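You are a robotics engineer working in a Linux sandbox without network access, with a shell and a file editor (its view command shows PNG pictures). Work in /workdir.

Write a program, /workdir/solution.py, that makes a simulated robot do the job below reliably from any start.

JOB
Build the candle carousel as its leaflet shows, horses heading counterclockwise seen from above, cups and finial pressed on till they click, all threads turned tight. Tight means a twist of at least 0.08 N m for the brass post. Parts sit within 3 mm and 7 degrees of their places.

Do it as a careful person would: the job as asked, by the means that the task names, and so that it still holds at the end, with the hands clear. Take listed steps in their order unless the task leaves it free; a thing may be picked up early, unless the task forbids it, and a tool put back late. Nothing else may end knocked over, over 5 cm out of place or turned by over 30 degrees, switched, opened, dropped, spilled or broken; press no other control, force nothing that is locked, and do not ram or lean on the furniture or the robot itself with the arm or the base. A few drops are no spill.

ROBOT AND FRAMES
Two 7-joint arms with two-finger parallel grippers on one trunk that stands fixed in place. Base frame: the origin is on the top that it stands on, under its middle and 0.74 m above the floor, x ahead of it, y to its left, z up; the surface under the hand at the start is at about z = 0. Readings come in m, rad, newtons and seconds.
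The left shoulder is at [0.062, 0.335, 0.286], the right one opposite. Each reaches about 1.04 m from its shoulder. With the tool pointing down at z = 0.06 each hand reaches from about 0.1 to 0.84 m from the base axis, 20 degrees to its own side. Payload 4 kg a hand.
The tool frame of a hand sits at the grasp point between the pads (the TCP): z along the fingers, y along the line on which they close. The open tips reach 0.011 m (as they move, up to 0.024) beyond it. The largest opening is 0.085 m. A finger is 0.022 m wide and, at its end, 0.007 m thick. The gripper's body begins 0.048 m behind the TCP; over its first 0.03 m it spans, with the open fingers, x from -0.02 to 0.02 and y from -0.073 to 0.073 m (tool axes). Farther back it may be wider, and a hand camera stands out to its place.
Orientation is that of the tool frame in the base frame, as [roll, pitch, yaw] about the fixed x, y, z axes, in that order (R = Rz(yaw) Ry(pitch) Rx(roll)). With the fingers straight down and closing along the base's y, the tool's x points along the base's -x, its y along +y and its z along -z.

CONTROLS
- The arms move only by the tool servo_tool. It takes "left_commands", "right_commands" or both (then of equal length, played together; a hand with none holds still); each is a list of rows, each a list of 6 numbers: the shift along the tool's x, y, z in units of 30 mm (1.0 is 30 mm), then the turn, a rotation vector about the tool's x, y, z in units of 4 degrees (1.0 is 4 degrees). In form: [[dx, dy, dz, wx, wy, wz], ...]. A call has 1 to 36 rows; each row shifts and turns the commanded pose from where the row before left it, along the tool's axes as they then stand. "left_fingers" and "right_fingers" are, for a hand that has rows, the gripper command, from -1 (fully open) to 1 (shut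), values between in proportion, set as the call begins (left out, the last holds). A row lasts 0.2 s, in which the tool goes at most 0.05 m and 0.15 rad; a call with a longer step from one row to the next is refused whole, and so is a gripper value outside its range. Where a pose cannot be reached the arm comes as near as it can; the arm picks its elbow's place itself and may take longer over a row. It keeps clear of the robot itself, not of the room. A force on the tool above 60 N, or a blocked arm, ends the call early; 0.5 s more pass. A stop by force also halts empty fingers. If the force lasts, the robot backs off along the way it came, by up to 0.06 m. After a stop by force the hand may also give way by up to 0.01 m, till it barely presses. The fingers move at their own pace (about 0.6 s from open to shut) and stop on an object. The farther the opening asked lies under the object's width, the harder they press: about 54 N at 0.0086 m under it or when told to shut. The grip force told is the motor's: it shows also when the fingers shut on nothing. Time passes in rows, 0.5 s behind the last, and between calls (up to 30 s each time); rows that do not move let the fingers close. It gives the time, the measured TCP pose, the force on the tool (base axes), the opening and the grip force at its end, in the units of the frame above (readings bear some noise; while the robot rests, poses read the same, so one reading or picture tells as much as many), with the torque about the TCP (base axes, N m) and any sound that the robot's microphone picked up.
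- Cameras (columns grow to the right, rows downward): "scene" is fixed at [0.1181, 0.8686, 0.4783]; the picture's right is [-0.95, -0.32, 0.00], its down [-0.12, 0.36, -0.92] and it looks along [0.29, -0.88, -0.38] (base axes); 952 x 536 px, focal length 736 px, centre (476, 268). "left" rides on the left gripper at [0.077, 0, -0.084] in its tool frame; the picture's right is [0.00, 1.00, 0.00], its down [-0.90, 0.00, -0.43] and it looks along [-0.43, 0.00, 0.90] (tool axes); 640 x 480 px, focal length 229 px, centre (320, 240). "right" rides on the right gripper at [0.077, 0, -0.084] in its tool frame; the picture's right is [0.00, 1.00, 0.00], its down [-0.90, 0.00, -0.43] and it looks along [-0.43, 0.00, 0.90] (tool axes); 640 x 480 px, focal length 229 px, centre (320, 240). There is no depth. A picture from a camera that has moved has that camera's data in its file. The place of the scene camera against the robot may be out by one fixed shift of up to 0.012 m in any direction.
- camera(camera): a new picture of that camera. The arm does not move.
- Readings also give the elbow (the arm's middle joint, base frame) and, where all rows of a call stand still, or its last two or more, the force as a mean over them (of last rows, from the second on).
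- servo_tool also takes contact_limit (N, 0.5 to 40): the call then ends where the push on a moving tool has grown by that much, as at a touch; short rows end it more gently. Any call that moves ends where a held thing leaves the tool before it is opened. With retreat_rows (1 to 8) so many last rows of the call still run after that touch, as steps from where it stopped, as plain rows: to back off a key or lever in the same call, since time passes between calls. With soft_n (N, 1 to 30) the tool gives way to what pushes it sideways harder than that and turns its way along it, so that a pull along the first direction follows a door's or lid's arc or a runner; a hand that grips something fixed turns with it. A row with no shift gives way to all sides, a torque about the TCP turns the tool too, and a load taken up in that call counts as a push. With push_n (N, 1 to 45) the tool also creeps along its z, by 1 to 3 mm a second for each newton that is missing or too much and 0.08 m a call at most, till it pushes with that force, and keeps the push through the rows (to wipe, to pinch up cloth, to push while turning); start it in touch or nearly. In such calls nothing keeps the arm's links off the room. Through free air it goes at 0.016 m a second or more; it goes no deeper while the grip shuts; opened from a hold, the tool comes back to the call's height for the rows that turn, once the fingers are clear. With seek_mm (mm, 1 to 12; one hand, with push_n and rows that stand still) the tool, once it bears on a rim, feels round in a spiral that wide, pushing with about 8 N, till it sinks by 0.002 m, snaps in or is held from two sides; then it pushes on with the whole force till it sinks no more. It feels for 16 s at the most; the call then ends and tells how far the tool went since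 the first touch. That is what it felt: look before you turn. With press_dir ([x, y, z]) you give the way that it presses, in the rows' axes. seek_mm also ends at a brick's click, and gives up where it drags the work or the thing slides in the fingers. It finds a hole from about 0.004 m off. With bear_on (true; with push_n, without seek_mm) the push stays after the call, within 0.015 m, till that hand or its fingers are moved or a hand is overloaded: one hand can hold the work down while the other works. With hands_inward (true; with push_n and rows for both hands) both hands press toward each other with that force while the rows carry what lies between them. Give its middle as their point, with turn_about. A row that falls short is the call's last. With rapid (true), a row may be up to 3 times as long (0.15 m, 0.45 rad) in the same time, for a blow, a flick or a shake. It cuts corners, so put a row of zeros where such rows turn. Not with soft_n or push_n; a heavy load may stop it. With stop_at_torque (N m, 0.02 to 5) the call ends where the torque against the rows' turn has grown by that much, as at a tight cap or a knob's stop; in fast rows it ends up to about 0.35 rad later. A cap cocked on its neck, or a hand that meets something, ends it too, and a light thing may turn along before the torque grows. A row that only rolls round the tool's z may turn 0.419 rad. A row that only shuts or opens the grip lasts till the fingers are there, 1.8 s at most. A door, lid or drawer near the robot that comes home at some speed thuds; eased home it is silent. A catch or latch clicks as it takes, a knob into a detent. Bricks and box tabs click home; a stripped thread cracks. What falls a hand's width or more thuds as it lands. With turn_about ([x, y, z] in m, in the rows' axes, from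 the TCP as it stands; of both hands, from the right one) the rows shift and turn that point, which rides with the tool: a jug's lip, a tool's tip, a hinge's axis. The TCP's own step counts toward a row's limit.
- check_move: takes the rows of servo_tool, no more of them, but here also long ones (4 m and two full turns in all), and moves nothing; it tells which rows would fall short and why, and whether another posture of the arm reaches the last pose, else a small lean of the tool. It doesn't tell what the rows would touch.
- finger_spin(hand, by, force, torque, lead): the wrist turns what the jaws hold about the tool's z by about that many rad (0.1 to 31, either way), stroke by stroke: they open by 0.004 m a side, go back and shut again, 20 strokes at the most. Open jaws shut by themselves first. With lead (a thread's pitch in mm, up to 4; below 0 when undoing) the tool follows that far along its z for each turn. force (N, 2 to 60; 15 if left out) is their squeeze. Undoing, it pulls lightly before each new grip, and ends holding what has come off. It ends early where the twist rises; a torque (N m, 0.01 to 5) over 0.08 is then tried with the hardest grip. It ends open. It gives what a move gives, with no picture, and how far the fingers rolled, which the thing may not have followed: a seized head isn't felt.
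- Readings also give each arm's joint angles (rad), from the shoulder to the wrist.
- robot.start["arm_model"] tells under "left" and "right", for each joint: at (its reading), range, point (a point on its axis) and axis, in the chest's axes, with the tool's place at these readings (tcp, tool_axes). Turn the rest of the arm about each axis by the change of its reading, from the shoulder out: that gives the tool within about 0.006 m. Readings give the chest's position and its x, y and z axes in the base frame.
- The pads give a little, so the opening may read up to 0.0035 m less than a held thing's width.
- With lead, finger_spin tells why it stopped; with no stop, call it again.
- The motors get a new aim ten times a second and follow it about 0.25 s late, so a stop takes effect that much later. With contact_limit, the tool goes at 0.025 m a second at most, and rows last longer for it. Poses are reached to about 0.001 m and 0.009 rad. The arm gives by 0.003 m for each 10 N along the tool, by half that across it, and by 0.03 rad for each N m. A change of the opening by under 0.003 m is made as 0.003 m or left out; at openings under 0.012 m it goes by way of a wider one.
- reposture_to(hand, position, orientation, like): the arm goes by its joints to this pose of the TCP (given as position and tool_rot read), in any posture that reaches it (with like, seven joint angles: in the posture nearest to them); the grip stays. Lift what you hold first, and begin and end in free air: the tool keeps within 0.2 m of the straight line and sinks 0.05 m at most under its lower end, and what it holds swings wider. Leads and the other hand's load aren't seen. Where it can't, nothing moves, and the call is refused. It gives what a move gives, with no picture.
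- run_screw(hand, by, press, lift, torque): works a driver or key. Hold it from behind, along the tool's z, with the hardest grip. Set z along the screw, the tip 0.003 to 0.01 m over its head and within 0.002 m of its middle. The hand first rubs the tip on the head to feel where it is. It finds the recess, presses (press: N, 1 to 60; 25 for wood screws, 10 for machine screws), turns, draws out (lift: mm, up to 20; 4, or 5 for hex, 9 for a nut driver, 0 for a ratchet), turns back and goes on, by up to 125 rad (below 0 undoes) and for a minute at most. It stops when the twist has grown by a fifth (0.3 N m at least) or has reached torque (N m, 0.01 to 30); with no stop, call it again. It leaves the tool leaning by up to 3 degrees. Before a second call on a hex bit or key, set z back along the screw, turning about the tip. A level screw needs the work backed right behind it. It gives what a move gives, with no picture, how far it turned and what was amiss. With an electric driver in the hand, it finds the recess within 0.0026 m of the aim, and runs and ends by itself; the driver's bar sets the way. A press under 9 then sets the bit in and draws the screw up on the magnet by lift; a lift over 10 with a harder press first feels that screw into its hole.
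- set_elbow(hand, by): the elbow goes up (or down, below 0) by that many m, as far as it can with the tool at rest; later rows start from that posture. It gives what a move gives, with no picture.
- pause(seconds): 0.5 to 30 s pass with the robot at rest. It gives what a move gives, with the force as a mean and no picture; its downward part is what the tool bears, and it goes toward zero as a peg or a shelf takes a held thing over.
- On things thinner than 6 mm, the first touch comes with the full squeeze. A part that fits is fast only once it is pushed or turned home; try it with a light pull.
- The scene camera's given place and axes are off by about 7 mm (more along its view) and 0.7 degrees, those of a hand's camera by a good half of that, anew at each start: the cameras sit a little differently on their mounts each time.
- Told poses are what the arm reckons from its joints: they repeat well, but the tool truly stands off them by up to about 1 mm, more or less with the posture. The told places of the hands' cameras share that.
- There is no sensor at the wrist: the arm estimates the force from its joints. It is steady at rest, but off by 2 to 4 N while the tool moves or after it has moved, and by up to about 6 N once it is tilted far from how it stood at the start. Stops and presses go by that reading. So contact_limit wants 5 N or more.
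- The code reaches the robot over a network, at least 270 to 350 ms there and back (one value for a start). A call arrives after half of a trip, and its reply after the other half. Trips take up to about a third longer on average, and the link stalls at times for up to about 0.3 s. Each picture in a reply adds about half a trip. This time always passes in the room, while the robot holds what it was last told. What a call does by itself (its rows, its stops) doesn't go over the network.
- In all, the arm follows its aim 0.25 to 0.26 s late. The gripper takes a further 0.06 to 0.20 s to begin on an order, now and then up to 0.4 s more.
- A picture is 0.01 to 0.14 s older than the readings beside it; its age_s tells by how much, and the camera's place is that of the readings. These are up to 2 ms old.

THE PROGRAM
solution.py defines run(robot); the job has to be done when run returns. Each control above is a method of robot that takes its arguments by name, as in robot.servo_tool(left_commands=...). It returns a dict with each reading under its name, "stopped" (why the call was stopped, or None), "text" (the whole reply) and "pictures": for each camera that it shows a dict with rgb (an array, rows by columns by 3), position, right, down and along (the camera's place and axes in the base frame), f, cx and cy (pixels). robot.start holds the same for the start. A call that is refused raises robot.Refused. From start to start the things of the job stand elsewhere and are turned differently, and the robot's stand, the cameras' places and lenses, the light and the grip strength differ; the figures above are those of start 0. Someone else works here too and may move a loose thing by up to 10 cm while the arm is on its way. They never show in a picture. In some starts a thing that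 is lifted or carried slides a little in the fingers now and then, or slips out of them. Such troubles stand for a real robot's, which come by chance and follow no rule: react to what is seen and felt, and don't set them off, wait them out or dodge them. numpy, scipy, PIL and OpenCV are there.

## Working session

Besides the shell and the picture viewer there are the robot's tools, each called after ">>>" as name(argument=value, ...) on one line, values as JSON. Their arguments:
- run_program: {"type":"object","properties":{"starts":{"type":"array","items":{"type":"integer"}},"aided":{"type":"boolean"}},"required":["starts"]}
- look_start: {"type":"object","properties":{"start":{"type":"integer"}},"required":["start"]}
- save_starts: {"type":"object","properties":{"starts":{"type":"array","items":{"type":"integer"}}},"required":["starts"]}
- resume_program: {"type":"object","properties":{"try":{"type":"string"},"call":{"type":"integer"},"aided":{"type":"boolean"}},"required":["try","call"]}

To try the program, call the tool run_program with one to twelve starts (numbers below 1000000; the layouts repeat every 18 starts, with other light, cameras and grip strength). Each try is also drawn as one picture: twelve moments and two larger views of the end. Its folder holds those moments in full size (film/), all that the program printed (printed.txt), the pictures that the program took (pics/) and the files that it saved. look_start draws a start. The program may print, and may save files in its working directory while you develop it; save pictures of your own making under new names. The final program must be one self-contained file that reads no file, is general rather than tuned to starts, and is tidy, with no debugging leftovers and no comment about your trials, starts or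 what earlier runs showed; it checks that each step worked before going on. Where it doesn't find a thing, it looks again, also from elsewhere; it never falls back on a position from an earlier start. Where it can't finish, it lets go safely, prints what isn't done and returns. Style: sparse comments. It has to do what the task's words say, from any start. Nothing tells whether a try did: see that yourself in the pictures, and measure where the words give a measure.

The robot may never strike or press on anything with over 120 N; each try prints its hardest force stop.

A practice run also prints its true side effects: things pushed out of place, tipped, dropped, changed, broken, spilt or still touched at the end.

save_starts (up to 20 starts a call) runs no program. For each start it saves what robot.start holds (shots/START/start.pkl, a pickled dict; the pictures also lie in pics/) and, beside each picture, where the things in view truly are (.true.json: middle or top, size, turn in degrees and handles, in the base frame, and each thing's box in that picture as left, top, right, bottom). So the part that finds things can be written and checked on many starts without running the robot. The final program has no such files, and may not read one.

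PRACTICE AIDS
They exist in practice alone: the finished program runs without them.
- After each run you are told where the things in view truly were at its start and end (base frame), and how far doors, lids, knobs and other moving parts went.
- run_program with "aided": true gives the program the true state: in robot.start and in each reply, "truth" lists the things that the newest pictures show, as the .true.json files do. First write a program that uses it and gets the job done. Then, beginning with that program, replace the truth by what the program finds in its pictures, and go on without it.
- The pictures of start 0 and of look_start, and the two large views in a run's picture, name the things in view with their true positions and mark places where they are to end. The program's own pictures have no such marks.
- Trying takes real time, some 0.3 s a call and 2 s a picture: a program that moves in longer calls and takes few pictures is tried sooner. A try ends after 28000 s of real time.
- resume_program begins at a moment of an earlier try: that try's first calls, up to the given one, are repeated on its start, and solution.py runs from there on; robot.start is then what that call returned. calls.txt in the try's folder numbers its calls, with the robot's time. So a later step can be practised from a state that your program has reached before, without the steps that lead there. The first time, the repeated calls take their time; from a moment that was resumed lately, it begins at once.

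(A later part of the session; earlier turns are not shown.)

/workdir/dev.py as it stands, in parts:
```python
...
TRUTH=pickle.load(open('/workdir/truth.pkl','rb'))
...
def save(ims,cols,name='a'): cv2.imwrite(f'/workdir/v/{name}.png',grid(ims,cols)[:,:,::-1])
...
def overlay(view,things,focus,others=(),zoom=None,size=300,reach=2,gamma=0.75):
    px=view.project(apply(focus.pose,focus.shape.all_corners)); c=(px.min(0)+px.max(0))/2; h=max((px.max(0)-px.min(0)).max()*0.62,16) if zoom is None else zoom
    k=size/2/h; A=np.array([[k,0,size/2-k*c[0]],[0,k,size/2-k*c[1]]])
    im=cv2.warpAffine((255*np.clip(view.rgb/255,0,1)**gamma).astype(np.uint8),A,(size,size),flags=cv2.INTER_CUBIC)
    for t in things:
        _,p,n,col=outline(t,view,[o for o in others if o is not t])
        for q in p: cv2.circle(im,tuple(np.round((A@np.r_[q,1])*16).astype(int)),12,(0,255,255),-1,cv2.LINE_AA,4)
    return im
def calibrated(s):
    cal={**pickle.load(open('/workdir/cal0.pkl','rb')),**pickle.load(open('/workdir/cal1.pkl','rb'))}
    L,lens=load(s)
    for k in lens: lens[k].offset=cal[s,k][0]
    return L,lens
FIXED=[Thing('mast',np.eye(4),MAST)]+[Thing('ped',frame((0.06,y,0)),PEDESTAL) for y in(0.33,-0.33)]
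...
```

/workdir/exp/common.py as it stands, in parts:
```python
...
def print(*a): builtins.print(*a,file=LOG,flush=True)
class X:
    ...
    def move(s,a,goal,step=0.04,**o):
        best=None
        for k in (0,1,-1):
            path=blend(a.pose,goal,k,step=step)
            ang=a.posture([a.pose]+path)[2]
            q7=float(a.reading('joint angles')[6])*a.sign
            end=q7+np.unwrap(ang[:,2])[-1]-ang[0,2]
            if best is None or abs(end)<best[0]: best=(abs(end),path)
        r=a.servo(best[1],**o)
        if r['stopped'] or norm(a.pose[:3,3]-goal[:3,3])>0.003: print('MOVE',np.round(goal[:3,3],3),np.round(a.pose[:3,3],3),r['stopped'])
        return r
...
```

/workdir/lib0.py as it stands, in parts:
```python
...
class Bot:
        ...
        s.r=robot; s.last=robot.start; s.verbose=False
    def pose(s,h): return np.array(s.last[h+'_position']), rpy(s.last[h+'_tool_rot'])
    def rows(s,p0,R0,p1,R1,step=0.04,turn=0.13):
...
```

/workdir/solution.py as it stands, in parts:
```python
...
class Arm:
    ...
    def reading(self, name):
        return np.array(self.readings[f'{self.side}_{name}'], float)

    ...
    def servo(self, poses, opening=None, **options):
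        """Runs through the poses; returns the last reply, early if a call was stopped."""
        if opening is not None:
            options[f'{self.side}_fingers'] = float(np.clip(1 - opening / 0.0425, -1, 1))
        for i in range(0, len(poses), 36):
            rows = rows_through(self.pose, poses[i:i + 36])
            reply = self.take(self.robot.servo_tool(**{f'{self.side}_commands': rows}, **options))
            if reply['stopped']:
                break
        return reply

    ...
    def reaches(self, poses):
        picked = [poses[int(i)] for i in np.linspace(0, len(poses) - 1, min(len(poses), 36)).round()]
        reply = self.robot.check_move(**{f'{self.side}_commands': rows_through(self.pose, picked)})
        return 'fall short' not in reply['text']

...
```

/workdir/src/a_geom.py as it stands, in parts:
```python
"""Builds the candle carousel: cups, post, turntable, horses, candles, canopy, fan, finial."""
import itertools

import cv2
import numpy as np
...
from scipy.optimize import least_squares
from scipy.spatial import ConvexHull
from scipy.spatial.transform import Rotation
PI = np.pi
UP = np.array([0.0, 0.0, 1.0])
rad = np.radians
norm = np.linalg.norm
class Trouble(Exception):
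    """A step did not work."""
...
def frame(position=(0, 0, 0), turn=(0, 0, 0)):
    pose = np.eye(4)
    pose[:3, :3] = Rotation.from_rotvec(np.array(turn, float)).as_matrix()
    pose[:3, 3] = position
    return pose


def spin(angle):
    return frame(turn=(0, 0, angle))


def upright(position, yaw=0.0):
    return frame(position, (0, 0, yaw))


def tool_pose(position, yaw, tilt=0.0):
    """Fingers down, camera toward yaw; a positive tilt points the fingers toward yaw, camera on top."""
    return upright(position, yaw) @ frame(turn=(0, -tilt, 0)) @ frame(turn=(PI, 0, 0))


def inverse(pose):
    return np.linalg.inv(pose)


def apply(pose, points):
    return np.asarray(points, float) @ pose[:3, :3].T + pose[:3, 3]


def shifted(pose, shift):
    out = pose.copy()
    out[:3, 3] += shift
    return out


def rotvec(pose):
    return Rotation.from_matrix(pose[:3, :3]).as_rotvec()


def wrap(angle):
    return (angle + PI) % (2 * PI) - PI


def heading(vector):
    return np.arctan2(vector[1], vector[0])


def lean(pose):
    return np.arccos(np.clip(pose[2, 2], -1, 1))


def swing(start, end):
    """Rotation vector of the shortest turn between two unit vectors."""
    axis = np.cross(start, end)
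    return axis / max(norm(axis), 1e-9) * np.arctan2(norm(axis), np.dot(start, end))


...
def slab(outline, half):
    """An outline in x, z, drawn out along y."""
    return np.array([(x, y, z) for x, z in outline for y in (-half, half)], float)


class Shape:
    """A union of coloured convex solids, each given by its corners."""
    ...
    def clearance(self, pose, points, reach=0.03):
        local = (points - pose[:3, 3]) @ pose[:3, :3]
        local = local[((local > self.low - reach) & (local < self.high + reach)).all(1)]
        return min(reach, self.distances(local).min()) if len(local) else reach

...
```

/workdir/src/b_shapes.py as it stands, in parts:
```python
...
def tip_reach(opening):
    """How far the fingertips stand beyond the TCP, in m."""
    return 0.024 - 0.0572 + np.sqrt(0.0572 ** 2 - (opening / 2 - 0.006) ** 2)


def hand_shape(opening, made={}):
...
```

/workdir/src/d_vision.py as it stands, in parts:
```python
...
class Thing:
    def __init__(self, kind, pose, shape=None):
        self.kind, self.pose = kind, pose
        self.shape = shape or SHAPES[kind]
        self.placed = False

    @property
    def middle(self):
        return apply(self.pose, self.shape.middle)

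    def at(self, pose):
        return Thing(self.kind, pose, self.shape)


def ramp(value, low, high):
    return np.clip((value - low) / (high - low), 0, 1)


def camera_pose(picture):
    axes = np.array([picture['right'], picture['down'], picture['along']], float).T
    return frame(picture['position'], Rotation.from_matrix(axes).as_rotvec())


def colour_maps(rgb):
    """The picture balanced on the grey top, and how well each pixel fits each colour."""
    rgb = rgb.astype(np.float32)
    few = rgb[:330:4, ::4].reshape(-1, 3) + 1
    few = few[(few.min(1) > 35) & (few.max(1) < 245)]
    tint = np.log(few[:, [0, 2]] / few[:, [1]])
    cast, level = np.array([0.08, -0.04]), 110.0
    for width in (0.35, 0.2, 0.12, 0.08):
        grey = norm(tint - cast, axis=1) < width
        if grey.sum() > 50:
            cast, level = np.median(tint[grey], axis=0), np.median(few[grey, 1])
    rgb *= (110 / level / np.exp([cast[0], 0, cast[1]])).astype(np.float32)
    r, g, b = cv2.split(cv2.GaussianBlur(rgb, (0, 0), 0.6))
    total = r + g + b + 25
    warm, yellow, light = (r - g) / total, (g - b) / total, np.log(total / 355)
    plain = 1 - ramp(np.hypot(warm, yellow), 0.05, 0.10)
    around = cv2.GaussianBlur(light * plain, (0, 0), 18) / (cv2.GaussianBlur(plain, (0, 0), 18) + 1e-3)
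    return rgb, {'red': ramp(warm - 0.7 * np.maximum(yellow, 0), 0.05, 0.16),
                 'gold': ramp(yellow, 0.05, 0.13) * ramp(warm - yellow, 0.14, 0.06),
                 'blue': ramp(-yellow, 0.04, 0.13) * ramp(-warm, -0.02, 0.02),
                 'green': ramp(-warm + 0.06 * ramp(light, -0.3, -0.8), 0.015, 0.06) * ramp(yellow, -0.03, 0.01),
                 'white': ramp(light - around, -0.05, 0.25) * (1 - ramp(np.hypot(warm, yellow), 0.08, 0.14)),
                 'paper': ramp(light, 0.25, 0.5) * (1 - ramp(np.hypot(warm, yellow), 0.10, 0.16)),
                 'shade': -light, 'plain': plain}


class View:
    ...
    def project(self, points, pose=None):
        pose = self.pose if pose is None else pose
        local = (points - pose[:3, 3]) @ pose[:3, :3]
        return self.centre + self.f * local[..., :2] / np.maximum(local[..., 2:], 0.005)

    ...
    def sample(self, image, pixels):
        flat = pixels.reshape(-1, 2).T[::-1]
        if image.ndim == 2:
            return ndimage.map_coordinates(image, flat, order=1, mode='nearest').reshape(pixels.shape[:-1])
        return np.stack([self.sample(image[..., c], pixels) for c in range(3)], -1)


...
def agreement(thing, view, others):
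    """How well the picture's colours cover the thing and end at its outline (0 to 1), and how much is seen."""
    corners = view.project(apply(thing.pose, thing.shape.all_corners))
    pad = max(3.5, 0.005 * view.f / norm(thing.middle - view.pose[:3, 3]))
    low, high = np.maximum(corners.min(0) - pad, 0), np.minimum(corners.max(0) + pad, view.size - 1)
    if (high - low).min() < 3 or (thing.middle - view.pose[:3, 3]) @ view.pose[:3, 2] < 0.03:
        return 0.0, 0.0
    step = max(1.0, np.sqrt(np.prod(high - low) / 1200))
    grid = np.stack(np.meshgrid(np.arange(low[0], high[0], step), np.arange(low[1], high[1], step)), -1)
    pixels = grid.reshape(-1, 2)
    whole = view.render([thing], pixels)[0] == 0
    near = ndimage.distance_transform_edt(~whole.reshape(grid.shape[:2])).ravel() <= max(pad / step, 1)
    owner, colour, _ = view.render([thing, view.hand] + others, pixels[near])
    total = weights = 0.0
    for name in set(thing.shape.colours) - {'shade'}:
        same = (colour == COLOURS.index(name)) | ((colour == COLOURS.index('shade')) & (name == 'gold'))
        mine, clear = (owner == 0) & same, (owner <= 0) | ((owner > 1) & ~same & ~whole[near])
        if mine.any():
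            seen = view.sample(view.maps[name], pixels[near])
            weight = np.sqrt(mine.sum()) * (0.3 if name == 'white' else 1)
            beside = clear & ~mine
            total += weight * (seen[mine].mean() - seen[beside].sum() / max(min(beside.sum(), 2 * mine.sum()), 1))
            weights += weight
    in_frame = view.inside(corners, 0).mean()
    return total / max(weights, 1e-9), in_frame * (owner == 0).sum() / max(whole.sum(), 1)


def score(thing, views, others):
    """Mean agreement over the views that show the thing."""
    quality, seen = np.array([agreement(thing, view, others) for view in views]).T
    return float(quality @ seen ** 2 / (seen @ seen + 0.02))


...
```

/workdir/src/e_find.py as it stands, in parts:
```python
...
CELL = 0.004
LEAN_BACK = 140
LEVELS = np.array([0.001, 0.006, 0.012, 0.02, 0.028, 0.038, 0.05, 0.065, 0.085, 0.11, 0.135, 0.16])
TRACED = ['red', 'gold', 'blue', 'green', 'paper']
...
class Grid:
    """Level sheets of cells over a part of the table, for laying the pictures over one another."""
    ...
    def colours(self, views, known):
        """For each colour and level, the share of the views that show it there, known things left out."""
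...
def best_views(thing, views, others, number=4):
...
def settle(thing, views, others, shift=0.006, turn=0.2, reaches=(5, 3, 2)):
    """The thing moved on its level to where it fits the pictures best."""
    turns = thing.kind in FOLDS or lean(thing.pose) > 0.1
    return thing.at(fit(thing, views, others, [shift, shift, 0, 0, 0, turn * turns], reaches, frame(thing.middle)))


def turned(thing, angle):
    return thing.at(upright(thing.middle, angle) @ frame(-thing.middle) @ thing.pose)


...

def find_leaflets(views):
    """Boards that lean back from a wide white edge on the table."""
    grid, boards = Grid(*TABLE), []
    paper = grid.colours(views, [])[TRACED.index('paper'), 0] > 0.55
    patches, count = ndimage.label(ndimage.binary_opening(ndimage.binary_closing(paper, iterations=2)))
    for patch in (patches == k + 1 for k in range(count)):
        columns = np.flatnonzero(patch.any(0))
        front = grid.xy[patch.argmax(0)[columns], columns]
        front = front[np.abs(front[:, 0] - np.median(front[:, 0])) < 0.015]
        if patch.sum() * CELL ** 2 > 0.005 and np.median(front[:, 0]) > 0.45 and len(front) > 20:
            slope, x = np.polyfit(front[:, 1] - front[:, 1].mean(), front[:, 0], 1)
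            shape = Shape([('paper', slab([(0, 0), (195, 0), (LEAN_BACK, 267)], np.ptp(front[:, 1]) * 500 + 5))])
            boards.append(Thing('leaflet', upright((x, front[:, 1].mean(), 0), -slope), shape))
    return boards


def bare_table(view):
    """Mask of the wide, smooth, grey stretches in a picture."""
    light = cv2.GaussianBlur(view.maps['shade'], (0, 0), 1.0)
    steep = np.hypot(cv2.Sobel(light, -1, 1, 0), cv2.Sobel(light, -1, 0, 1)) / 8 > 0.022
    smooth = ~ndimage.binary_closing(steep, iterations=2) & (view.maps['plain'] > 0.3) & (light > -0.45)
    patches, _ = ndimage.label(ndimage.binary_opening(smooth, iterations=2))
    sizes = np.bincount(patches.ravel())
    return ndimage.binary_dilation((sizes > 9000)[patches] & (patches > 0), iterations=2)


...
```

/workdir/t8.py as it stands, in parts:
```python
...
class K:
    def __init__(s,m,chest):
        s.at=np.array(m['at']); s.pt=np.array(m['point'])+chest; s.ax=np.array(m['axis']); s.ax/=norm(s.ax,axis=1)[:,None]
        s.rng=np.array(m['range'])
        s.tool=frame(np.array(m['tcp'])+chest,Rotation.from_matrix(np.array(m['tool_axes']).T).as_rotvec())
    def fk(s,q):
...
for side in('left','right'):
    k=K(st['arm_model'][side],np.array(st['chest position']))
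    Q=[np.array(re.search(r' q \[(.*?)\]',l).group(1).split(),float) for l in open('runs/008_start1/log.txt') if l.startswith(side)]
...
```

```bash
cd /workdir && cp -r src src_old && cat > src/c_arm.py <<'EOF'


# ---------------------------------------------------------------- arms

UPPER_ARM, FOREARM, WRIST = 0.4208, 0.3144, 0.3099
ROW_SHIFT, ROW_TURN, MOST_ROWS = 0.03, rad(4), 36


def tip_and_yaw(pose):
    tip = swing(-UP, pose[:3, 2])
    return tip, heading((frame(turn=-tip) @ pose)[:3, 0])


def tilt_of(pose):
    return PI - lean(pose)


def shares(count):
    count = int(np.ceil(max(count, 1)))
    return np.arange(1, count + 1) / count


def blend(start, end, step=0.03):
    """Poses along the straight line."""
    shift, turn = end[:3, 3] - start[:3, 3], rotvec(end @ inverse(start))
    return [frame(start[:3, 3] + s * shift, s * turn) @ frame(turn=rotvec(start))
            for s in shares(max(norm(shift) / step, norm(turn) / 0.12))]


def rows_through(start, poses):
    steps = [inverse(a) @ b for a, b in zip([start] + poses, poses)]
    return [np.r_[step[:3, 3] / ROW_SHIFT, rotvec(step) / ROW_TURN].tolist() for step in steps]


class Arm:
    def __init__(self, robot, side, readings):
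        self.robot, self.side, self.readings = robot, side, readings
        self.sign = 1 if side == 'left' else -1
        model, chest = robot.start['arm_model'][side], np.array(robot.start['chest position'])
        self.zero, self.limits = np.array(model['at']), np.array(model['range'])
        self.points, self.axes = np.array(model['point']) + chest, np.array(model['axis'])
        self.crosses = np.array([np.cross(np.eye(3), axis / norm(axis)) for axis in self.axes])
        self.tool = frame(model['tcp'] + chest, Rotation.from_matrix(np.transpose(model['tool_axes'])).as_rotvec())
        self.shoulder = np.r_[self.points[0, :2], chest[2]]
        self.home = tool_pose(self.shoulder + (0.25, 0.25 * self.sign, 0.07), rad(45) * self.sign)

    def reading(self, name):
        return np.array(self.readings[f'{self.side}_{name}'], float)

    @property
    def pose(self):
        return frame(self.reading('position'), Rotation.from_euler('xyz', self.reading('tool_rot')).as_rotvec())

    @property
    def joints(self):
        return self.reading('joint angles')

    @property
    def opening(self):
        return float(self.reading('width'))

    def chain(self, joints):
        """The tool's pose, and a point and the direction of each joint's axis."""
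        angles = (joints - self.zero)[:, None, None]
        turns = np.eye(3) + np.sin(angles) * self.crosses + (1 - np.cos(angles)) * self.crosses @ self.crosses
        links = np.tile(np.eye(4), (7, 1, 1))
        links[:, :3, :3], links[:, :3, 3] = turns, self.points - np.einsum('kij,kj->ki', turns, self.points)
        for k in range(1, 7):
            links[k] = links[k - 1] @ links[k]
        return (links[6] @ self.tool, np.einsum('kij,kj->ki', links[:, :3, :3], self.points) + links[:, :3, 3],
                np.einsum('kij,kj->ki', links[:, :3, :3], self.axes))

    def follow(self, joints, poses):
        """The joint angles that the arm will take along the poses; None near a limit or a singular posture."""
        track = [joints]
        margin = np.minimum(0.05, np.abs(self.limits - joints[:, None]) - 0.01)
        for pose in poses:
            for _ in range(2):
                tool, points, axes = self.chain(joints)
                jacobian = np.vstack([np.cross(axes, tool[:3, 3] - points).T, axes.T])
                turn = pose[:3, :3] @ tool[:3, :3].T
                miss = np.r_[pose[:3, 3] - tool[:3, 3], (turn - turn.T)[[2, 0, 1], [1, 2, 0]] / 2]
                joints = joints + jacobian.T @ np.linalg.solve(jacobian @ jacobian.T + 1e-5 * np.eye(6), miss)
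            if (((self.limits - joints[:, None]) * (-1, 1) < margin).any() or joints[3] < min(0.3, track[0][3] - 0.05)
                    or np.abs(joints - track[-1]).max() > 0.3):
                return None
            track.append(joints)
        return track[1:]

    def posture(self, poses):
        """For each pose the joint angles with the elbow up, and the room that they leave to the limits."""
        poses = np.reshape(poses, (-1, 4, 4))
        out = poses[:, :3, 3] - WRIST * poses[:, :3, 2] - self.shoulder
        span, azimuth = norm(out, axis=1), np.arctan2(out[:, 1], out[:, 0])
        bend = np.arccos(np.clip((span ** 2 - UPPER_ARM ** 2 - FOREARM ** 2) / (2 * UPPER_ARM * FOREARM), -1, 1))
        dip = np.arccos(out[:, 2] / span) + np.arctan2(UPPER_ARM * np.sin(bend), FOREARM + UPPER_ARM * np.cos(bend))
        m = Rotation.from_euler('ZY', np.stack([azimuth, dip], 1)).inv().as_matrix() @ poses[:, :3, :3]
        flip = np.where(m[:, 0, 2] < -np.abs(m[:, 1, 2]), -1, 1)
        twist, roll = np.arctan2(flip * m[:, 1, 2], flip * m[:, 0, 2]), np.arctan2(-flip * m[:, 2, 1], flip * m[:, 2, 0])
        pitch = flip * np.arccos(np.clip(m[:, 2, 2], -1, 1))
        room = np.min([(2.5 - bend) * 2, bend - 0.3, 2.3 - np.abs(azimuth), 2 - np.abs(pitch), 3 - np.abs(roll),
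                       0.15 + np.maximum(pitch, 0), np.hypot(out[:, 0], out[:, 1]) * 5 - 0.5], axis=0)
        return np.stack([-azimuth * self.sign, dip - bend, 0 * dip, bend, twist * self.sign, pitch,
                         roll * self.sign], 1), room

    def sweep(self, start, end, turns, step):
        """Poses that swing the wrist round the shoulder, with so many extra full turns of the hand."""
        ends = []
        for pose in (start, end):
            out = (pose[:3, 3] - WRIST * pose[:3, 2] - self.shoulder)[:2]
            tip, yaw = tip_and_yaw(spin(-heading(out)) @ pose)
            ends.append(np.array([heading(out), norm(out), pose[2, 3], tip[0], tip[1], yaw]))
        change = ends[1] - ends[0]
        change[5] = wrap(change[5]) + 2 * PI * turns
        radius = max(norm(pose[:2, 3] - self.shoulder[:2]) for pose in (start, end))
        way = norm([change[0] * radius, change[1], change[2]]) + WRIST * norm(change[3:5])
        poses = []
        for share in shares(max(way / step, (abs(change[0]) + norm(change[3:5]) + abs(change[5])) / 0.135)):
            azimuth, out, z, tip_x, tip_y, yaw = ends[0] + share * change
            pose = spin(azimuth) @ frame((out, 0, z), (tip_x, tip_y, 0)) @ tool_pose((0, 0, 0), yaw)
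            poses.append(shifted(pose, (*(self.shoulder + WRIST * pose[:3, 2])[:2], 0)))
        return poses

    def take(self, reply):
        self.readings.update({name: value for name, value in reply.items() if name.startswith(self.side)})
        return reply

    def servo(self, poses, opening=None, **options):
        """Runs through the poses; returns the last reply, early if a call was stopped."""
        if opening is not None:
            options[f'{self.side}_fingers'] = float(np.clip(1 - opening / 0.0425, -1, 1))
        for part in np.array_split(np.array(poses), -(-len(poses) // MOST_ROWS)):
            rows = rows_through(self.pose, list(part))
            if norm(rows[0][:3]) * ROW_SHIFT > 0.049 or norm(rows[0][3:]) * ROW_TURN > 0.149:
                raise Trouble('the arm fell short')
            reply = self.take(self.robot.servo_tool(**{f'{self.side}_commands': rows}, **options))
            if reply['stopped']:
                break
        return reply

    def line(self, goal, step=0.03, **options):
        return self.servo(blend(self.pose, goal, step), **options)

    def rise(self, height, step=0.02, **options):
        return self.line(shifted(self.pose, UP * height), step, **options)

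    def stand(self, rows=3, **options):
        return self.servo([self.pose] * rows, **options)

    def reaches(self, legs):
        """Asks the robot whether it can follow the legs of a way."""
        spacing = sum(map(len, legs)) / (MOST_ROWS - len(legs))
        poses = [leg[int(round(s * len(leg))) - 1] for leg in legs for s in shares(len(leg) / max(spacing, 1))]
        try:
            reply = self.robot.check_move(**{f'{self.side}_commands': rows_through(self.pose, poses)})
        except self.robot.Refused:
            return False
        return 'fall short' not in reply['text']

    def reposture(self, pose):
        angles = Rotation.from_matrix(pose[:3, :3]).as_euler('xyz')
        self.take(self.robot.reposture_to(hand=self.side, position=pose[:3, 3].tolist(), orientation=angles.tolist(),
                                          like=self.posture(pose)[0][0].tolist()))
EOF
cat > src/f_plan.py <<'EOF'


# ---------------------------------------------------------------- grips and routes

HOVER, PICK_GAP, RELEASE_GAP = 0.055, 0.017, 0.012
STEEPEST = rad(62)
WALL = 0.77
# Pinch point, yaws, width, how far the fingertips reach past that point, and a charge on the less sure grips.
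PINCHES = {'cup': [((0, 0, 0.019), [0], 0.0208, 0.008, 0)],
           'post': [((0, 0, 0.135), [0], 0.0118, 0.018, 0), ((0, 0, 0.07), [0], 0.0118, 0.005, 1)],
           'turntable': [((0, 0, 0.118), [0], 0.019, 0.014, 0), ((0, 0, 0.05), [0], 0.024, 0.012, 1)],
           'horse': [((-0.003, 0, 0.033), [0, PI], 0.012, 0.008, 0), ((-0.001, 0, 0.031), [PI / 2, -PI / 2], 0.0425, 0.008, 3)],
           'candle': [((0, 0, 0.04), [0], 0.0135, 0.012, 0), ((0, 0, 0.036), [0], 0.0135, 0.002, 1)],
           'canopy': [((0, 0, 0.038), [0], 0.0288, 0.007, 0)],
           'fan': [((0, 0, 0.022), [0], 0.0312, 0.008, 0)],
           'finial': [((0, 0, 0.028), [0], 0.0245, 0.006, 0)]}
Grip = namedtuple('Grip', 'pose width charge')
Transfer = namedtuple('Transfer', 'arm part seat pick place width')


def grips(kind):
    """Tool poses in the part's frame at which the fingers fit round it."""
    skin = Thing(kind, np.eye(4)).points
    for point, yaws, width, bite, charge in PINCHES[kind]:
        for yaw, tilt in itertools.product(yaws, rad(np.arange(-170, 181, 10))):
            pose = tool_pose(point, yaw, tilt) @ frame((0, 0, bite - tip_reach(width)))
            if (hand_shape(width).clearance(pose, skin) > -0.0012
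                    and hand_shape(width + RELEASE_GAP).clearance(pose, skin) > 0.001):
                yield Grip(pose, width, charge)


class Room:
    """What a hand and its load have to keep clear of."""

    def __init__(self, points):
        self.points = points.astype(np.float32)
        self.tree = cKDTree(points)

    def near(self, centre, radius):
        return Room(self.points[norm(self.points - centre, axis=1) < radius])

    def gap(self, shape, pose, floor=True):
        corners = apply(pose, shape.all_corners)
        low, high = corners.min(0), corners.max(0)
        points = self.points[self.points[:, 2] > low[2] - 0.03]
        return min(shape.clearance(pose, points), WALL - high[0], (low[2] - 0.0015) * 4 if floor else 1)

    def clear(self, poses, opening, load, least):
        return all(self.gap(hand_shape(opening), pose) > least
                   and (load is None or self.gap(load.shape, pose @ load.pose, False) > least) for pose in poses)

    def arm_clear(self, arm, track, opening):
        along = np.linspace(0, 1, 8)[:, None]
        for joints in track[::-3]:
            tool, points, _ = arm.chain(joints)
            upper, fore = (points[k] + along * (points[k + 2] - points[k]) for k in (1, 3))
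            if self.tree.query(fore)[0].min() < 0.065 or hand_shape(opening).clearance(tool, upper, 0.1) < 0.07:
                return False
        return True

    def route(self, arm, joints, start, goal, opening, load=None):
        """A way up, across and down again, as low as is safe, and the joint angles at its end."""
        step = 0.04 if load is None else 0.03
        lowest = 0.2 if load is None else 0.075 + start[2, 3] - load.at(start @ load.pose).bottom
        for back, extra in itertools.product((0, 0.1), (0, 0.05, 0.11, 0.17, 0.23)):
            a, b = start @ frame((0, 0, -back)), goal @ frame((0, 0, -back))
            high_a, high_b = (shifted(pose, UP * max(0, lowest + extra - pose[2, 3])) for pose in (a, b))
            up = blend(start, a, step) * (back > 0) + blend(a, high_a, step) * bool(high_a[2, 3] > a[2, 3])
            down = blend(high_b, b, step) * bool(high_b[2, 3] > b[2, 3]) + blend(b, goal, step) * (back > 0)
            if not self.clear(up + down, opening, load, 0.002):
                continue
            for turns in (0, 1, -1):
                across = arm.sweep(high_a, high_b, turns, step)
                track = arm.follow(joints, up + across + down)
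                if track and self.clear(across, opening, load, 0.018) and self.arm_clear(arm, track, opening):
                    return up + across + down, track[-1]
        return None, None


def stances(poses, grip, gap, room):
    """The tool poses with room for the hand, each with what speaks against it."""
    found = []
    for pose in (pose @ grip.pose for pose in poses):
        if tilt_of(pose) < STEEPEST and abs(pose[2, 1]) < 0.15:
            free = min(room.gap(hand_shape(opening), pose) for opening in (grip.width, grip.width + gap))
            if free > 0.0025:
                found.append((pose, (tilt_of(pose) / 0.9) ** 2 - min(pose[2, 0], 0) + 3 * ramp(free, 0.012, 0.002)))
    return found


def transfers(arms, parts, seats, room_for, entry=0.0, steepest=STEEPEST):
    """The ways to take one of the parts to one of the seats, the best first."""
    kind, tables = parts[0].kind, []
    spins = [np.eye(4)] if kind == 'horse' else [spin(a) for a in rad(np.arange(0, 360, 15))]
    ends = [(part, part.pose, PICK_GAP) for part in parts] + [(parts[0], seat, RELEASE_GAP) for seat in seats]
    rooms = [room_for(None, part).near(pose[:3, 3], 0.45) for part, pose, _ in ends]
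    for grip in grips(kind):
        if tilt_of(seats[0] @ grip.pose) > steepest:
            continue
        found = [(number, *stance) for number, (_, pose, gap) in enumerate(ends)
                 for stance in stances([pose @ s for s in spins], grip, gap, rooms[number])]
        for arm in arms if found else []:
            ease = arm.posture([pose for _, pose, _ in found])[1]
            rated = [(charge + 2 * ramp(e, 0.6, 0), number, pose) for (number, pose, charge), e in zip(found, ease) if e > 0]
            picks, places = [r for r in rated if r[1] < len(parts)], [r for r in rated if r[1] >= len(parts)]
            tables += [(grip.charge + pick[0] + 1.5 * place[0], arm, grip, pick, place)
                       for pick in picks for place in places]
    failures, tries = Counter(), 0
    for _, arm, grip, pick, place in sorted(tables, key=lambda row: row[0]):
        if failures[id(pick)] > 2 or failures[id(place)] > 1:
            continue
        plan = Transfer(arm, parts[pick[1]], place[1] - len(parts), pick[2], place[2], grip.width)
        legs = rehearse(plan, room_for(arm, plan.part), entry)
        if len(legs) == 5 and arm.reaches(legs):
            yield plan
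        early = len(legs) < 3 or len(legs) == 5 and not arm.reaches(legs[:3])
        failures[id(pick)] += 3 if early else 1
        failures[id(place)] += not early
        tries += 1
        if tries > 40:
            return


def rehearse(plan, room, entry):
    """The legs of a transfer, as far as they can be made: to the part, down, up, to the seat, down."""
    arm, load = plan.arm, plan.part.at(inverse(plan.pick) @ plan.part.pose)
    above_pick, above_place = shifted(plan.pick, UP * HOVER), shifted(plan.place, UP * (entry + 0.015))
    legs, joints, start = [], arm.joints, arm.pose
    for goal, opening, held, straight in ((above_pick, plan.width + PICK_GAP, None, False),
                                          (plan.pick, plan.width + PICK_GAP, None, True),
                                          (above_pick, plan.width, load, True),
                                          (above_place, plan.width, load, False),
                                          (plan.place, plan.width + RELEASE_GAP, None, True)):
        if straight:
            leg = blend(start, goal, 0.02)
            track = room.clear(leg, opening, held, 0.001) and arm.follow(joints, leg)
            joints = track[-1] if track and room.arm_clear(arm, track, opening) else None
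        else:
            leg, joints = room.route(arm, joints, start, goal, opening, held)
        if joints is None:
            break
        legs.append(leg)
        start = goal
    return legs
EOF
python3 - <<'EOF'
import re
s=open('/workdir/src/a_geom.py').read()
s=s.replace("import itertools\n","import itertools\nfrom collections import Counter, namedtuple\n").replace("import ConvexHull","import ConvexHull, cKDTree")
open('/workdir/src/a_geom.py','w').write(s)
s=open('/workdir/src/d_vision.py').read()
s=s.replace('''    def at(self, pose):
        return Thing(self.kind, pose, self.shape)
''','''    @property
    def bottom(self):
        return apply(self.pose, self.shape.all_corners)[:, 2].min()

    @property
    def points(self):
        return apply(self.pose, self.shape.skin(float(np.clip(self.shape.radius / 15, 0.003, 0.014))))

    def at(self, pose):
        return Thing(self.kind, pose, self.shape)
''')
open('/workdir/src/d_vision.py','w').write(s)
EOF
ls /tmp/found*.pkl | wc -l
```

```text
18
```

```bash
cd /workdir && export OMP_NUM_THREADS=1 OPENBLAS_NUM_THREADS=1 && cat > t9.py <<'EOF'
from dev import *
s=int(sys.argv[1]); L,lens=calibrated(s); V=[e['view'] for e in L if e['tag']=='survey']
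B=find_leaflets(V); print([(np.round(t.pose[:2,3],3),np.degrees(heading(t.pose[:3,0])),round(t.shape.high[1]*2,2)) for t in B])
ims=[]
for v in [V[i] for i in (1,2,3,9,10,11)]:
    im=np.clip(v.rgb,0,255).astype(np.uint8)
    for b in B:
        p=v.project(apply(b.pose,b.shape.all_corners)).round().astype(int)
        for i,j in((0,1),(0,4),(1,5),(4,5),(0,2),(1,3),(2,4),(3,5)): cv2.line(im,tuple(p[i]),tuple(p[j]),(0,255,255))
    ims.append(im[:360])
save(ims,2)
EOF
python3 t9.py 1
```

```text
[(array([ 0.55 , -0.632]), np.float64(0.03587428877496027), np.float64(0.44)), (array([0.559, 0.23 ]), np.float64(-1.4718272179842884), np.float64(0.41)), (array([0.65 , 0.223]), np.float64(0.02726154232984364), np.float64(0.34))]
```

View /workdir/v/a.png

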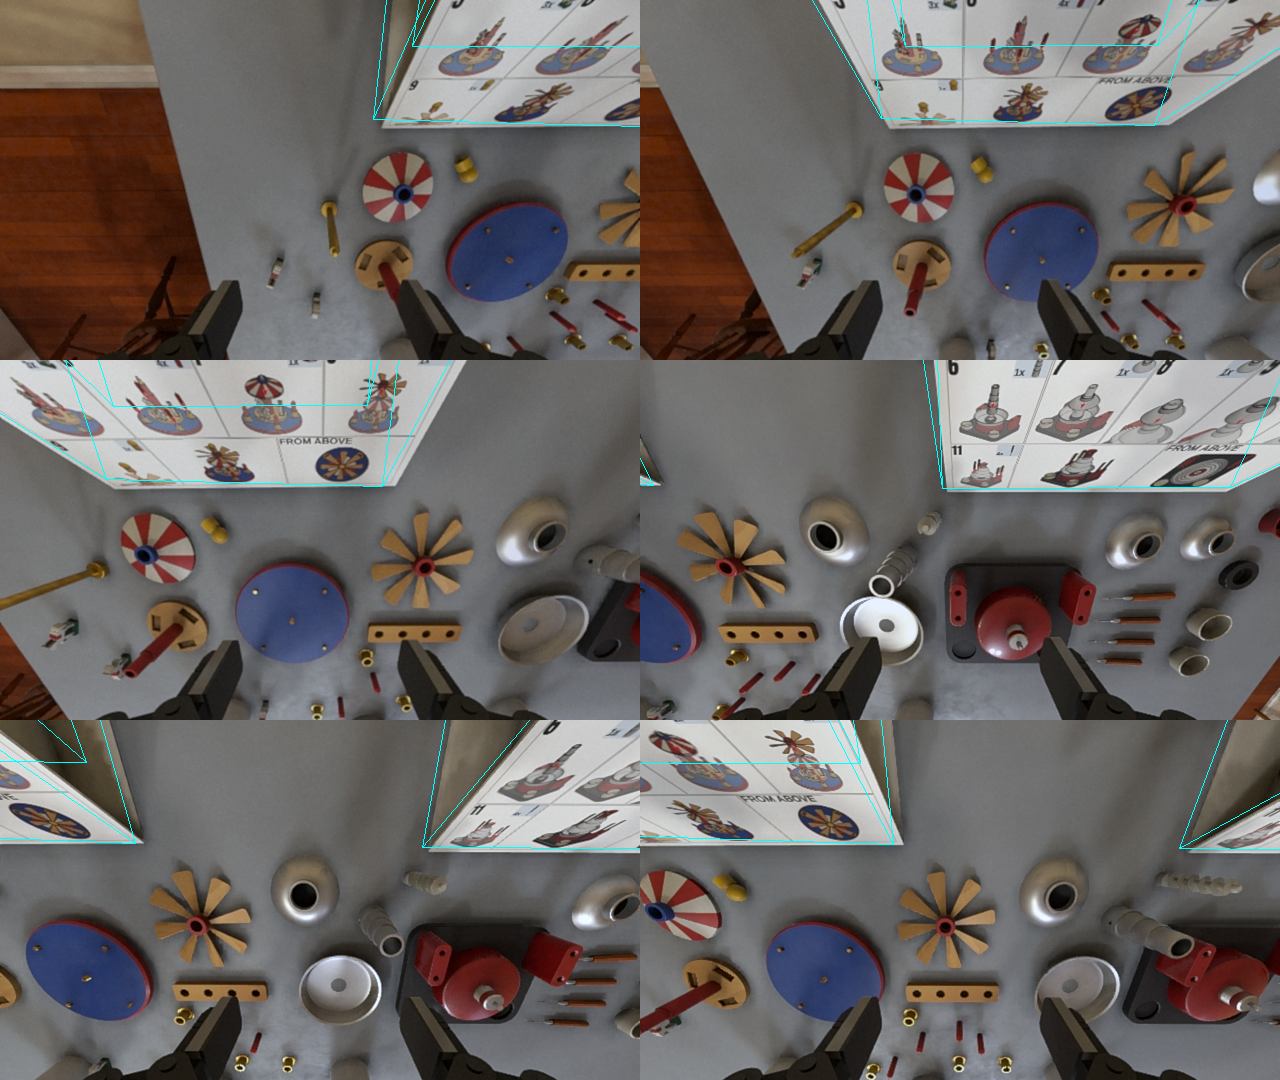

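```bash
cd /workdir && export OMP_NUM_THREADS=1 OPENBLAS_NUM_THREADS=1 && cat > t10.py <<'EOF'
from dev import *
from scipy.optimize import minimize
ims=[]
for s in map(int,sys.argv[1:]):
    L,lens=calibrated(s); V=[e['view'] for e in L if e['tag']=='survey']
    for b in find_leaflets(V):
        if b.pose[0,3]>0.6: continue
        y0=b.pose[1,3]; W=[v for v in V if abs(v.pose[1,3]-y0)<0.25 and v.pose[0,3]>0.4]
        G=[cv2.GaussianBlur(v.maps['shade'],(0,0),1.5) for v in W]
        def pts(x,u,w): return np.stack([x[0]+w*np.sin(x[1])+x[2]*u,y0+u,w*np.cos(x[1])],-1)
        u,w=np.meshgrid(np.linspace(-.15,.15,100),np.linspace(0.01,.12,40))
        def cost(x):
            S=np.array([v.sample(g,v.project(pts(x,u,w))) for v,g in zip(W,G)]); return S.var(0).mean()
        x=min(((a,rad(l),0) for a in np.arange(0.53,0.58,0.005) for l in range(15,45,3)),key=cost)
        x=minimize(cost,x,method='Nelder-Mead').x
        print(s,np.round(b.pose[:2,3],3),round(x[0],4),np.round(np.degrees(x[1:]),1))
        u,w=np.meshgrid(np.linspace(.3,-.3,300),np.linspace(.36,-.02,190))
        v=min([v for v in V if v.pose[0,3]>0.4],key=lambda v:abs(v.pose[1,3]-y0)); ims.append(np.clip(v.sample(v.rgb,v.project(pts(x,u,w))),0,255).astype(np.uint8))
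EOF
python3 t10.py 0 1 4 7 12; python3 - <<'EOF'
import pickle,numpy as np
for s in range(18): print(s,[(np.round(p[:2,3],3).tolist(),round(2*w,2)) for k,p,w in pickle.load(open(f'/tmp/found{s}.pkl','rb')) if k=='leaflet'])
EOF
```

```text
0 [ 0.549 -0.759] 0.53 [15.  0.]
0 [ 0.549 -0.031] 0.5427 [30.   0.1]
1 [ 0.55  -0.632] 0.5403 [30.1  0.3]
1 [0.559 0.23 ] 0.55 [29.9 -0.6]
4 [ 0.55  -0.418] 0.5412 [30.   0.1]
4 [0.561 0.5  ] 0.5421 [30.  -0.4]
7 [ 0.549 -0.677] 0.5422 [30.5  0.1]
7 [0.552 0.107] 0.5426 [29.9  0.2]
12 [ 0.55  -0.564] 0.5416 [30.5 -0. ]
12 [0.568 0.319] 0.5422 [29.9  0.1]
0 [([0.549, -0.759], np.float64(0.27)), ([0.549, -0.031], np.float64(0.4)), ([0.639, -0.022], np.float64(0.34))]
1 [([0.55, -0.632], np.float64(0.44)), ([0.559, 0.23], np.float64(0.41)), ([0.65, 0.223], np.float64(0.34))]
2 [([0.55, -0.68], np.float64(0.32)), ([0.559, 0.128], np.float64(0.43)), ([0.652, 0.029], np.float64(0.23))]
3 [([0.55, -0.682], np.float64(0.31)), ([0.559, 0.125], np.float64(0.43))]
4 [([0.55, -0.418], np.float64(0.43)), ([0.561, 0.5], np.float64(0.43))]
5 [([0.554, -0.822], np.float64(0.16)), ([0.557, -0.063], np.float64(0.31)), ([0.647, -0.097], np.float64(0.35))]
6 [([0.549, -0.626], np.float64(0.44)), ([0.552, 0.287], np.float64(0.29))]
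7 [([0.549, -0.677], np.float64(0.31)), ([0.552, 0.107], np.float64(0.43)), ([0.64, 0.045], np.float64(0.33))]
8 [([0.549, -0.679], np.float64(0.31)), ([0.556, 0.094], np.float64(0.43))]
9 [([0.55, -0.765], np.float64(0.27)), ([0.551, -0.02], np.float64(0.41)), ([0.64, -0.027], np.float64(0.34))]
10 [([0.549, -0.703], np.float64(0.31)), ([0.56, 0.126], np.float64(0.43)), ([0.643, 0.06], np.float64(0.31))]
11 [([0.549, -0.756], np.float64(0.27)), ([0.55, -0.038], np.float64(0.34)), ([0.639, -0.019], np.float64(0.34))]
12 [([0.55, -0.564], np.float64(0.37)), ([0.568, 0.319], np.float64(0.35)), ([0.639, 0.322], np.float64(0.31))]
13 [([0.549, -0.682], np.float64(0.32)), ([0.552, 0.084], np.float64(0.43)), ([0.638, 0.075], np.float64(0.4))]
14 [([0.549, -0.778], np.float64(0.27)), ([0.552, -0.025], np.float64(0.36)), ([0.643, -0.014], np.float64(0.33))]
15 [([0.55, -0.763], np.float64(0.27)), ([0.55, -0.041], np.float64(0.34))]
16 [([0.549, -0.758], np.float64(0.27)), ([0.561, 0.017], np.float64(0.41)), ([0.652, -0.005], np.float64(0.33))]
17 [([0.55, -0.632], np.float64(0.43)), ([0.565, 0.211], np.float64(0.41)), ([0.658, 0.271], np.float64(0.19))]
```

```bash
cd /workdir && export OMP_NUM_THREADS=1 OPENBLAS_NUM_THREADS=1 && python3 - <<'EOF'
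s=open('/workdir/src/e_find.py').read()
a=s.index('def find_leaflets'); b=s.index('def bare_table')
s=s[:a]+'''def find_leaflets(views):
    """Wide white boards that lean back from an edge on the table."""
    grid = Grid((0.42, -1.1), (0.75, 1.1))
    paper = grid.colours(views, [])[TRACED.index('paper')]
    slope = np.mean([np.roll(paper[k], -round(LEVELS[k] * LEAFLET_SLOPE / CELL), 0) for k in range(9)], axis=0)
    white = ndimage.binary_opening(slope[:-15] > 0.3, np.ones((3, 3)))
    if not white.any():
        return []
    front = int(np.percentile(white.argmax(0)[white.any(0)], 30))
    runs, count = ndimage.label(ndimage.binary_closing(white[front:front + 4].any(0), iterations=12))
    boards = []
    for edge in (grid.xy[front, runs == k + 1] for k in range(count)):
        if len(edge) * CELL > 0.12:
            side = [(-3, 0), (200, 0), (270 * LEAFLET_SLOPE - 3, 270)]
            shape = Shape([('paper', slab(side, len(edge) * CELL * 500 + 8))])
            boards.append(Thing('leaflet', frame((*edge.mean(0), 0)), shape))
    return boards


'''+s[b:]
s=s.replace("LEAN_BACK = 140\n","LEAFLET_SLOPE = np.tan(rad(30))\n")
open('/workdir/src/e_find.py','w').write(s)
EOF
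cat > t9.py <<'EOF'
from dev import *
for s in range(18):
    L,lens=calibrated(s); V=[e['view'] for e in L if e['tag']=='survey']
    B=find_leaflets(V); print(s,[(np.round(t.pose[:2,3],3).tolist(),round(float(t.shape.high[1]*2),2)) for t in B],[t['centre'][1] for t in TRUTH[s] if 'base' in t['name']])
EOF
python3 t9.py
```

```text
0 [([0.528, -0.828], 0.43), ([0.528, -0.0], 0.44)] [-0.03]
1 [([0.532, -0.634], 0.44), ([0.532, 0.214], 0.43)] [0.17]
2 [([0.532, -0.728], 0.44), ([0.532, 0.12], 0.44)] [0.07]
3 [([0.532, -0.73], 0.44), ([0.532, 0.116], 0.44)] [0.07]
4 [([0.532, -0.43], 0.44), ([0.532, 0.4], 0.44)] [0.37]
5 [([0.536, -0.87], 0.31), ([0.536, -0.124], 0.44)] [-0.142]
6 [([0.528, -0.63], 0.43), ([0.528, 0.244], 0.42)] [0.17, -0.53]
7 [([0.528, -0.728], 0.43), ([0.528, 0.1], 0.44)] [0.07]
8 [([0.532, -0.73], 0.44), ([0.532, 0.096], 0.44)] [0.07]
9 [([0.528, -0.822], 0.42), ([0.528, -0.0], 0.44)] [-0.03]
10 [([0.532, -0.732], 0.44), ([0.532, 0.12], 0.44)] [0.066]
11 [([0.528, -0.822], 0.42), ([0.528, -0.0], 0.44)] [-0.033]
12 [([0.528, -0.566], 0.36), ([0.528, 0.246], 0.33)] [0.27]
13 [([0.528, -0.728], 0.43), ([0.528, 0.084], 0.44)] [0.07]
14 [([0.528, -0.828], 0.43), ([0.528, -0.002], 0.43)] [-0.03]
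15 [([0.528, -0.824], 0.43), ([0.528, -0.002], 0.43)] [-0.016]
16 [([0.532, -0.828], 0.44), ([0.532, 0.014], 0.43)] [-0.03]
17 [([0.532, -0.632], 0.44), ([0.532, 0.202], 0.42)] [0.17]
```

```bash
cd /workdir && export OMP_NUM_THREADS=1 OPENBLAS_NUM_THREADS=1 && sed -i "s/'paper': ramp(light, 0.25, 0.5)/'paper': ramp(light, 0.15, 0.35)/" src/d_vision.py && sed -i "s/slope\[:-15\] > 0.3/slope[:-15] > 0.55/; s/white\[front:front + 4\]/white[front:front + 3]/" src/e_find.py && python3 t9.py
```

```text
0 [([0.536, -0.766], 0.3), ([0.536, -0.0], 0.44)] [-0.03]
1 [([0.54, -0.634], 0.44), ([0.54, 0.214], 0.43)] [0.17]
2 [([0.54, -0.732], 0.44), ([0.54, 0.12], 0.44)] [0.07]
3 [([0.544, -0.738], 0.45), ([0.544, 0.116], 0.44)] [0.07]
4 [([0.536, -0.43], 0.44), ([0.536, 0.4], 0.44)] [0.37]
5 [([0.54, -0.868], 0.31), ([0.54, -0.126], 0.43)] [-0.142]
6 [([0.54, -0.636], 0.44), ([0.54, 0.252], 0.44)] [0.17, -0.53]
7 [([0.536, -0.732], 0.44), ([0.536, 0.1], 0.44)] [0.07]
8 [([0.54, -0.734], 0.44), ([0.54, 0.096], 0.44)] [0.07]
9 [([0.536, -0.764], 0.3), ([0.536, 0.002], 0.43)] [-0.03]
10 [([0.54, -0.734], 0.44), ([0.54, 0.12], 0.44)] [0.066]
11 [([0.536, -0.762], 0.3), ([0.536, 0.002], 0.43)] [-0.033]
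12 [([0.536, -0.568], 0.36), ([0.536, 0.3], 0.44)] [0.27]
13 [([0.536, -0.732], 0.44), ([0.536, 0.084], 0.44)] [0.07]
14 [([0.536, -0.768], 0.31), ([0.536, -0.002], 0.43)] [-0.03]
15 [([0.536, -0.766], 0.3), ([0.536, -0.002], 0.43)] [-0.016]
16 [([0.544, -0.772], 0.32), ([0.544, 0.01], 0.43)] [-0.03]
17 [([0.544, -0.636], 0.44), ([0.544, 0.202], 0.43)] [0.17]
```

```bash
cd /workdir && export OMP_NUM_THREADS=1 OPENBLAS_NUM_THREADS=1 && cat > t11.py <<'EOF'
from dev import *
ims=[]
for s in map(int,sys.argv[1:]):
    L,lens=calibrated(s); V=[e['view'] for e in L if e['tag']=='survey']
    known=FIXED+[Thing(k,p) for k,p,w in pickle.load(open(f'/tmp/found{s}.pkl','rb')) if k not in('leaflet','horse')]
    H=[Thing('horse',upright((*t['centre'][:2],0),rad(t['yaw']))) for t in TRUTH[s] if 'horse' in t['name']]
    out=[]
    for h in H:
        O=known+[g for g in H if g is not h]
        shown=best_views(h,V,O,6)
        if not shown: out.append('none'); continue
        a=settle(h,shown,O); b=settle(turned(h,PI),shown,O)
        out.append('%.2f/%.2f'%(score(a,shown,O),score(b,shown,O)))
        if len(ims)<24: ims+= [overlay(v,[],a,O,size=160) for v in shown[:4]]
    print(s,out,flush=True)
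save(ims,8)
EOF
python3 t11.py 1 5 7 8 10 11 0 2 3 4 6 9 12 13 14 15 16 17
```

```text
1 ['0.47/0.38', '0.53/0.39', '0.33/0.31']
5 ['0.43/0.36', '0.58/0.29', '0.52/0.27']
7 ['0.45/0.22', '0.52/0.28', '0.62/0.30']
8 ['0.53/0.42', '0.45/0.33', '0.48/0.32']
10 ['0.43/0.29', '0.50/0.38', '0.62/0.54']
11 ['0.58/0.29', '0.57/0.39', '0.47/0.28']
0 ['0.45/0.32', '0.53/0.45', '0.52/0.41']
2 ['0.47/0.33', '0.43/0.38', '0.55/0.36']
3 ['0.58/0.44', '0.59/0.51', '0.50/0.26']
4 ['0.57/0.48', '0.49/0.31', '0.55/0.50']
6 ['0.61/0.50', '0.38/0.28', '0.52/0.43']
9 ['0.56/0.41', '0.52/0.04', '0.55/0.38']
12 ['0.47/0.40', '0.59/0.44', '0.42/0.10']
13 ['0.42/0.35', '0.59/0.33', '0.58/0.32']
14 ['0.57/0.48', '0.43/0.41', '0.56/0.43']
15 ['0.36/0.31', '0.59/0.52', '0.50/0.42']
16 ['0.54/0.36', '0.57/0.44', '0.61/0.47']
17 ['0.51/0.29', '0.55/0.31', '0.57/0.35']
```

View /workdir/v/a.png

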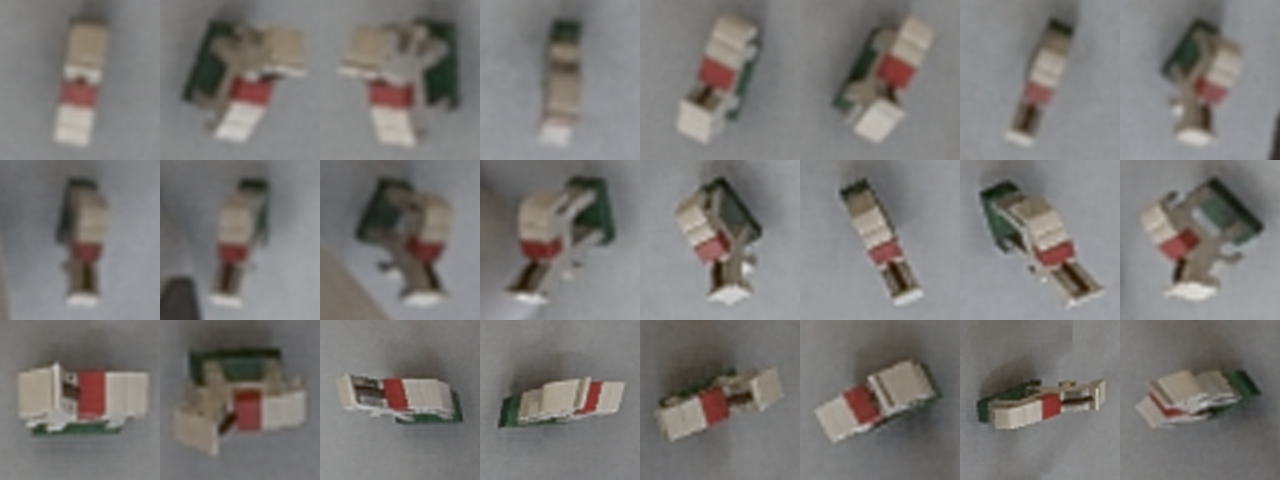

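```bash
cd /workdir && export OMP_NUM_THREADS=1 OPENBLAS_NUM_THREADS=1 && python3 - <<'EOF'
s=open('/workdir/src/d_vision.py').read()
old=s[s.index("    around = cv2.GaussianBlur(light * plain"):s.index("    return rgb, {'red'")]
new='''    pale = 1 - ramp(np.hypot(warm, yellow), 0.09, 0.15)
    brighter, creamier = (v - cv2.blur(v * plain, (61, 61)) / (cv2.blur(plain, (61, 61)) + 1e-3)
                          for v in (light, warm + yellow))
'''
s=s.replace(old,new)
s=s.replace("'white': ramp(light - around, -0.05, 0.25) * (1 - ramp(np.hypot(warm, yellow), 0.08, 0.14)),","'white': np.maximum(ramp(brighter, 0.0, 0.25), ramp(creamier, 0.015, 0.05)) * pale,")
s=s.replace("'paper': ramp(light, 0.15, 0.35) * (1 - ramp(np.hypot(warm, yellow), 0.10, 0.16)),","'paper': ramp(light, 0.15, 0.35) * pale,")
s=s.replace("(0.3 if name == 'white' else 1)","(0.6 if name == 'white' else 1)")
open('/workdir/src/d_vision.py','w').write(s)
EOF
python3 t11.py 1 5 7 8 10 11 0 2 3 4 6 9 12 13 14 15 16 17
```

```text
1 ['0.60/0.45', '0.60/0.43', '0.42/0.42']
5 ['0.57/0.46', '0.62/0.33', '0.56/0.30']
7 ['0.55/0.28', '0.59/0.33', '0.67/0.34']
8 ['0.61/0.48', '0.56/0.38', '0.59/0.40']
10 ['0.54/0.35', '0.57/0.42', '0.67/0.57']
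11 ['0.65/0.32', '0.65/0.43', '0.55/0.36']
0 ['0.56/0.38', '0.57/0.47', '0.61/0.45']
2 ['0.60/0.48', '0.54/0.46', '0.61/0.38']
3 ['0.63/0.46', '0.65/0.54', '0.60/0.33']
4 ['0.62/0.49', '0.54/0.35', '0.68/0.56']
6 ['0.67/0.53', '0.51/0.43', '0.59/0.47']
9 ['0.62/0.45', '0.62/0.18', '0.61/0.44']
12 ['0.58/0.46', '0.63/0.47', '0.46/0.15']
13 ['0.56/0.43', '0.65/0.38', '0.64/0.36']
14 ['0.65/0.55', '0.52/0.48', '0.63/0.47']
15 ['0.51/0.41', '0.58/0.51', '0.63/0.49']
16 ['0.59/0.40', '0.63/0.47', '0.65/0.48']
17 ['0.65/0.38', '0.61/0.35', '0.63/0.35']
```

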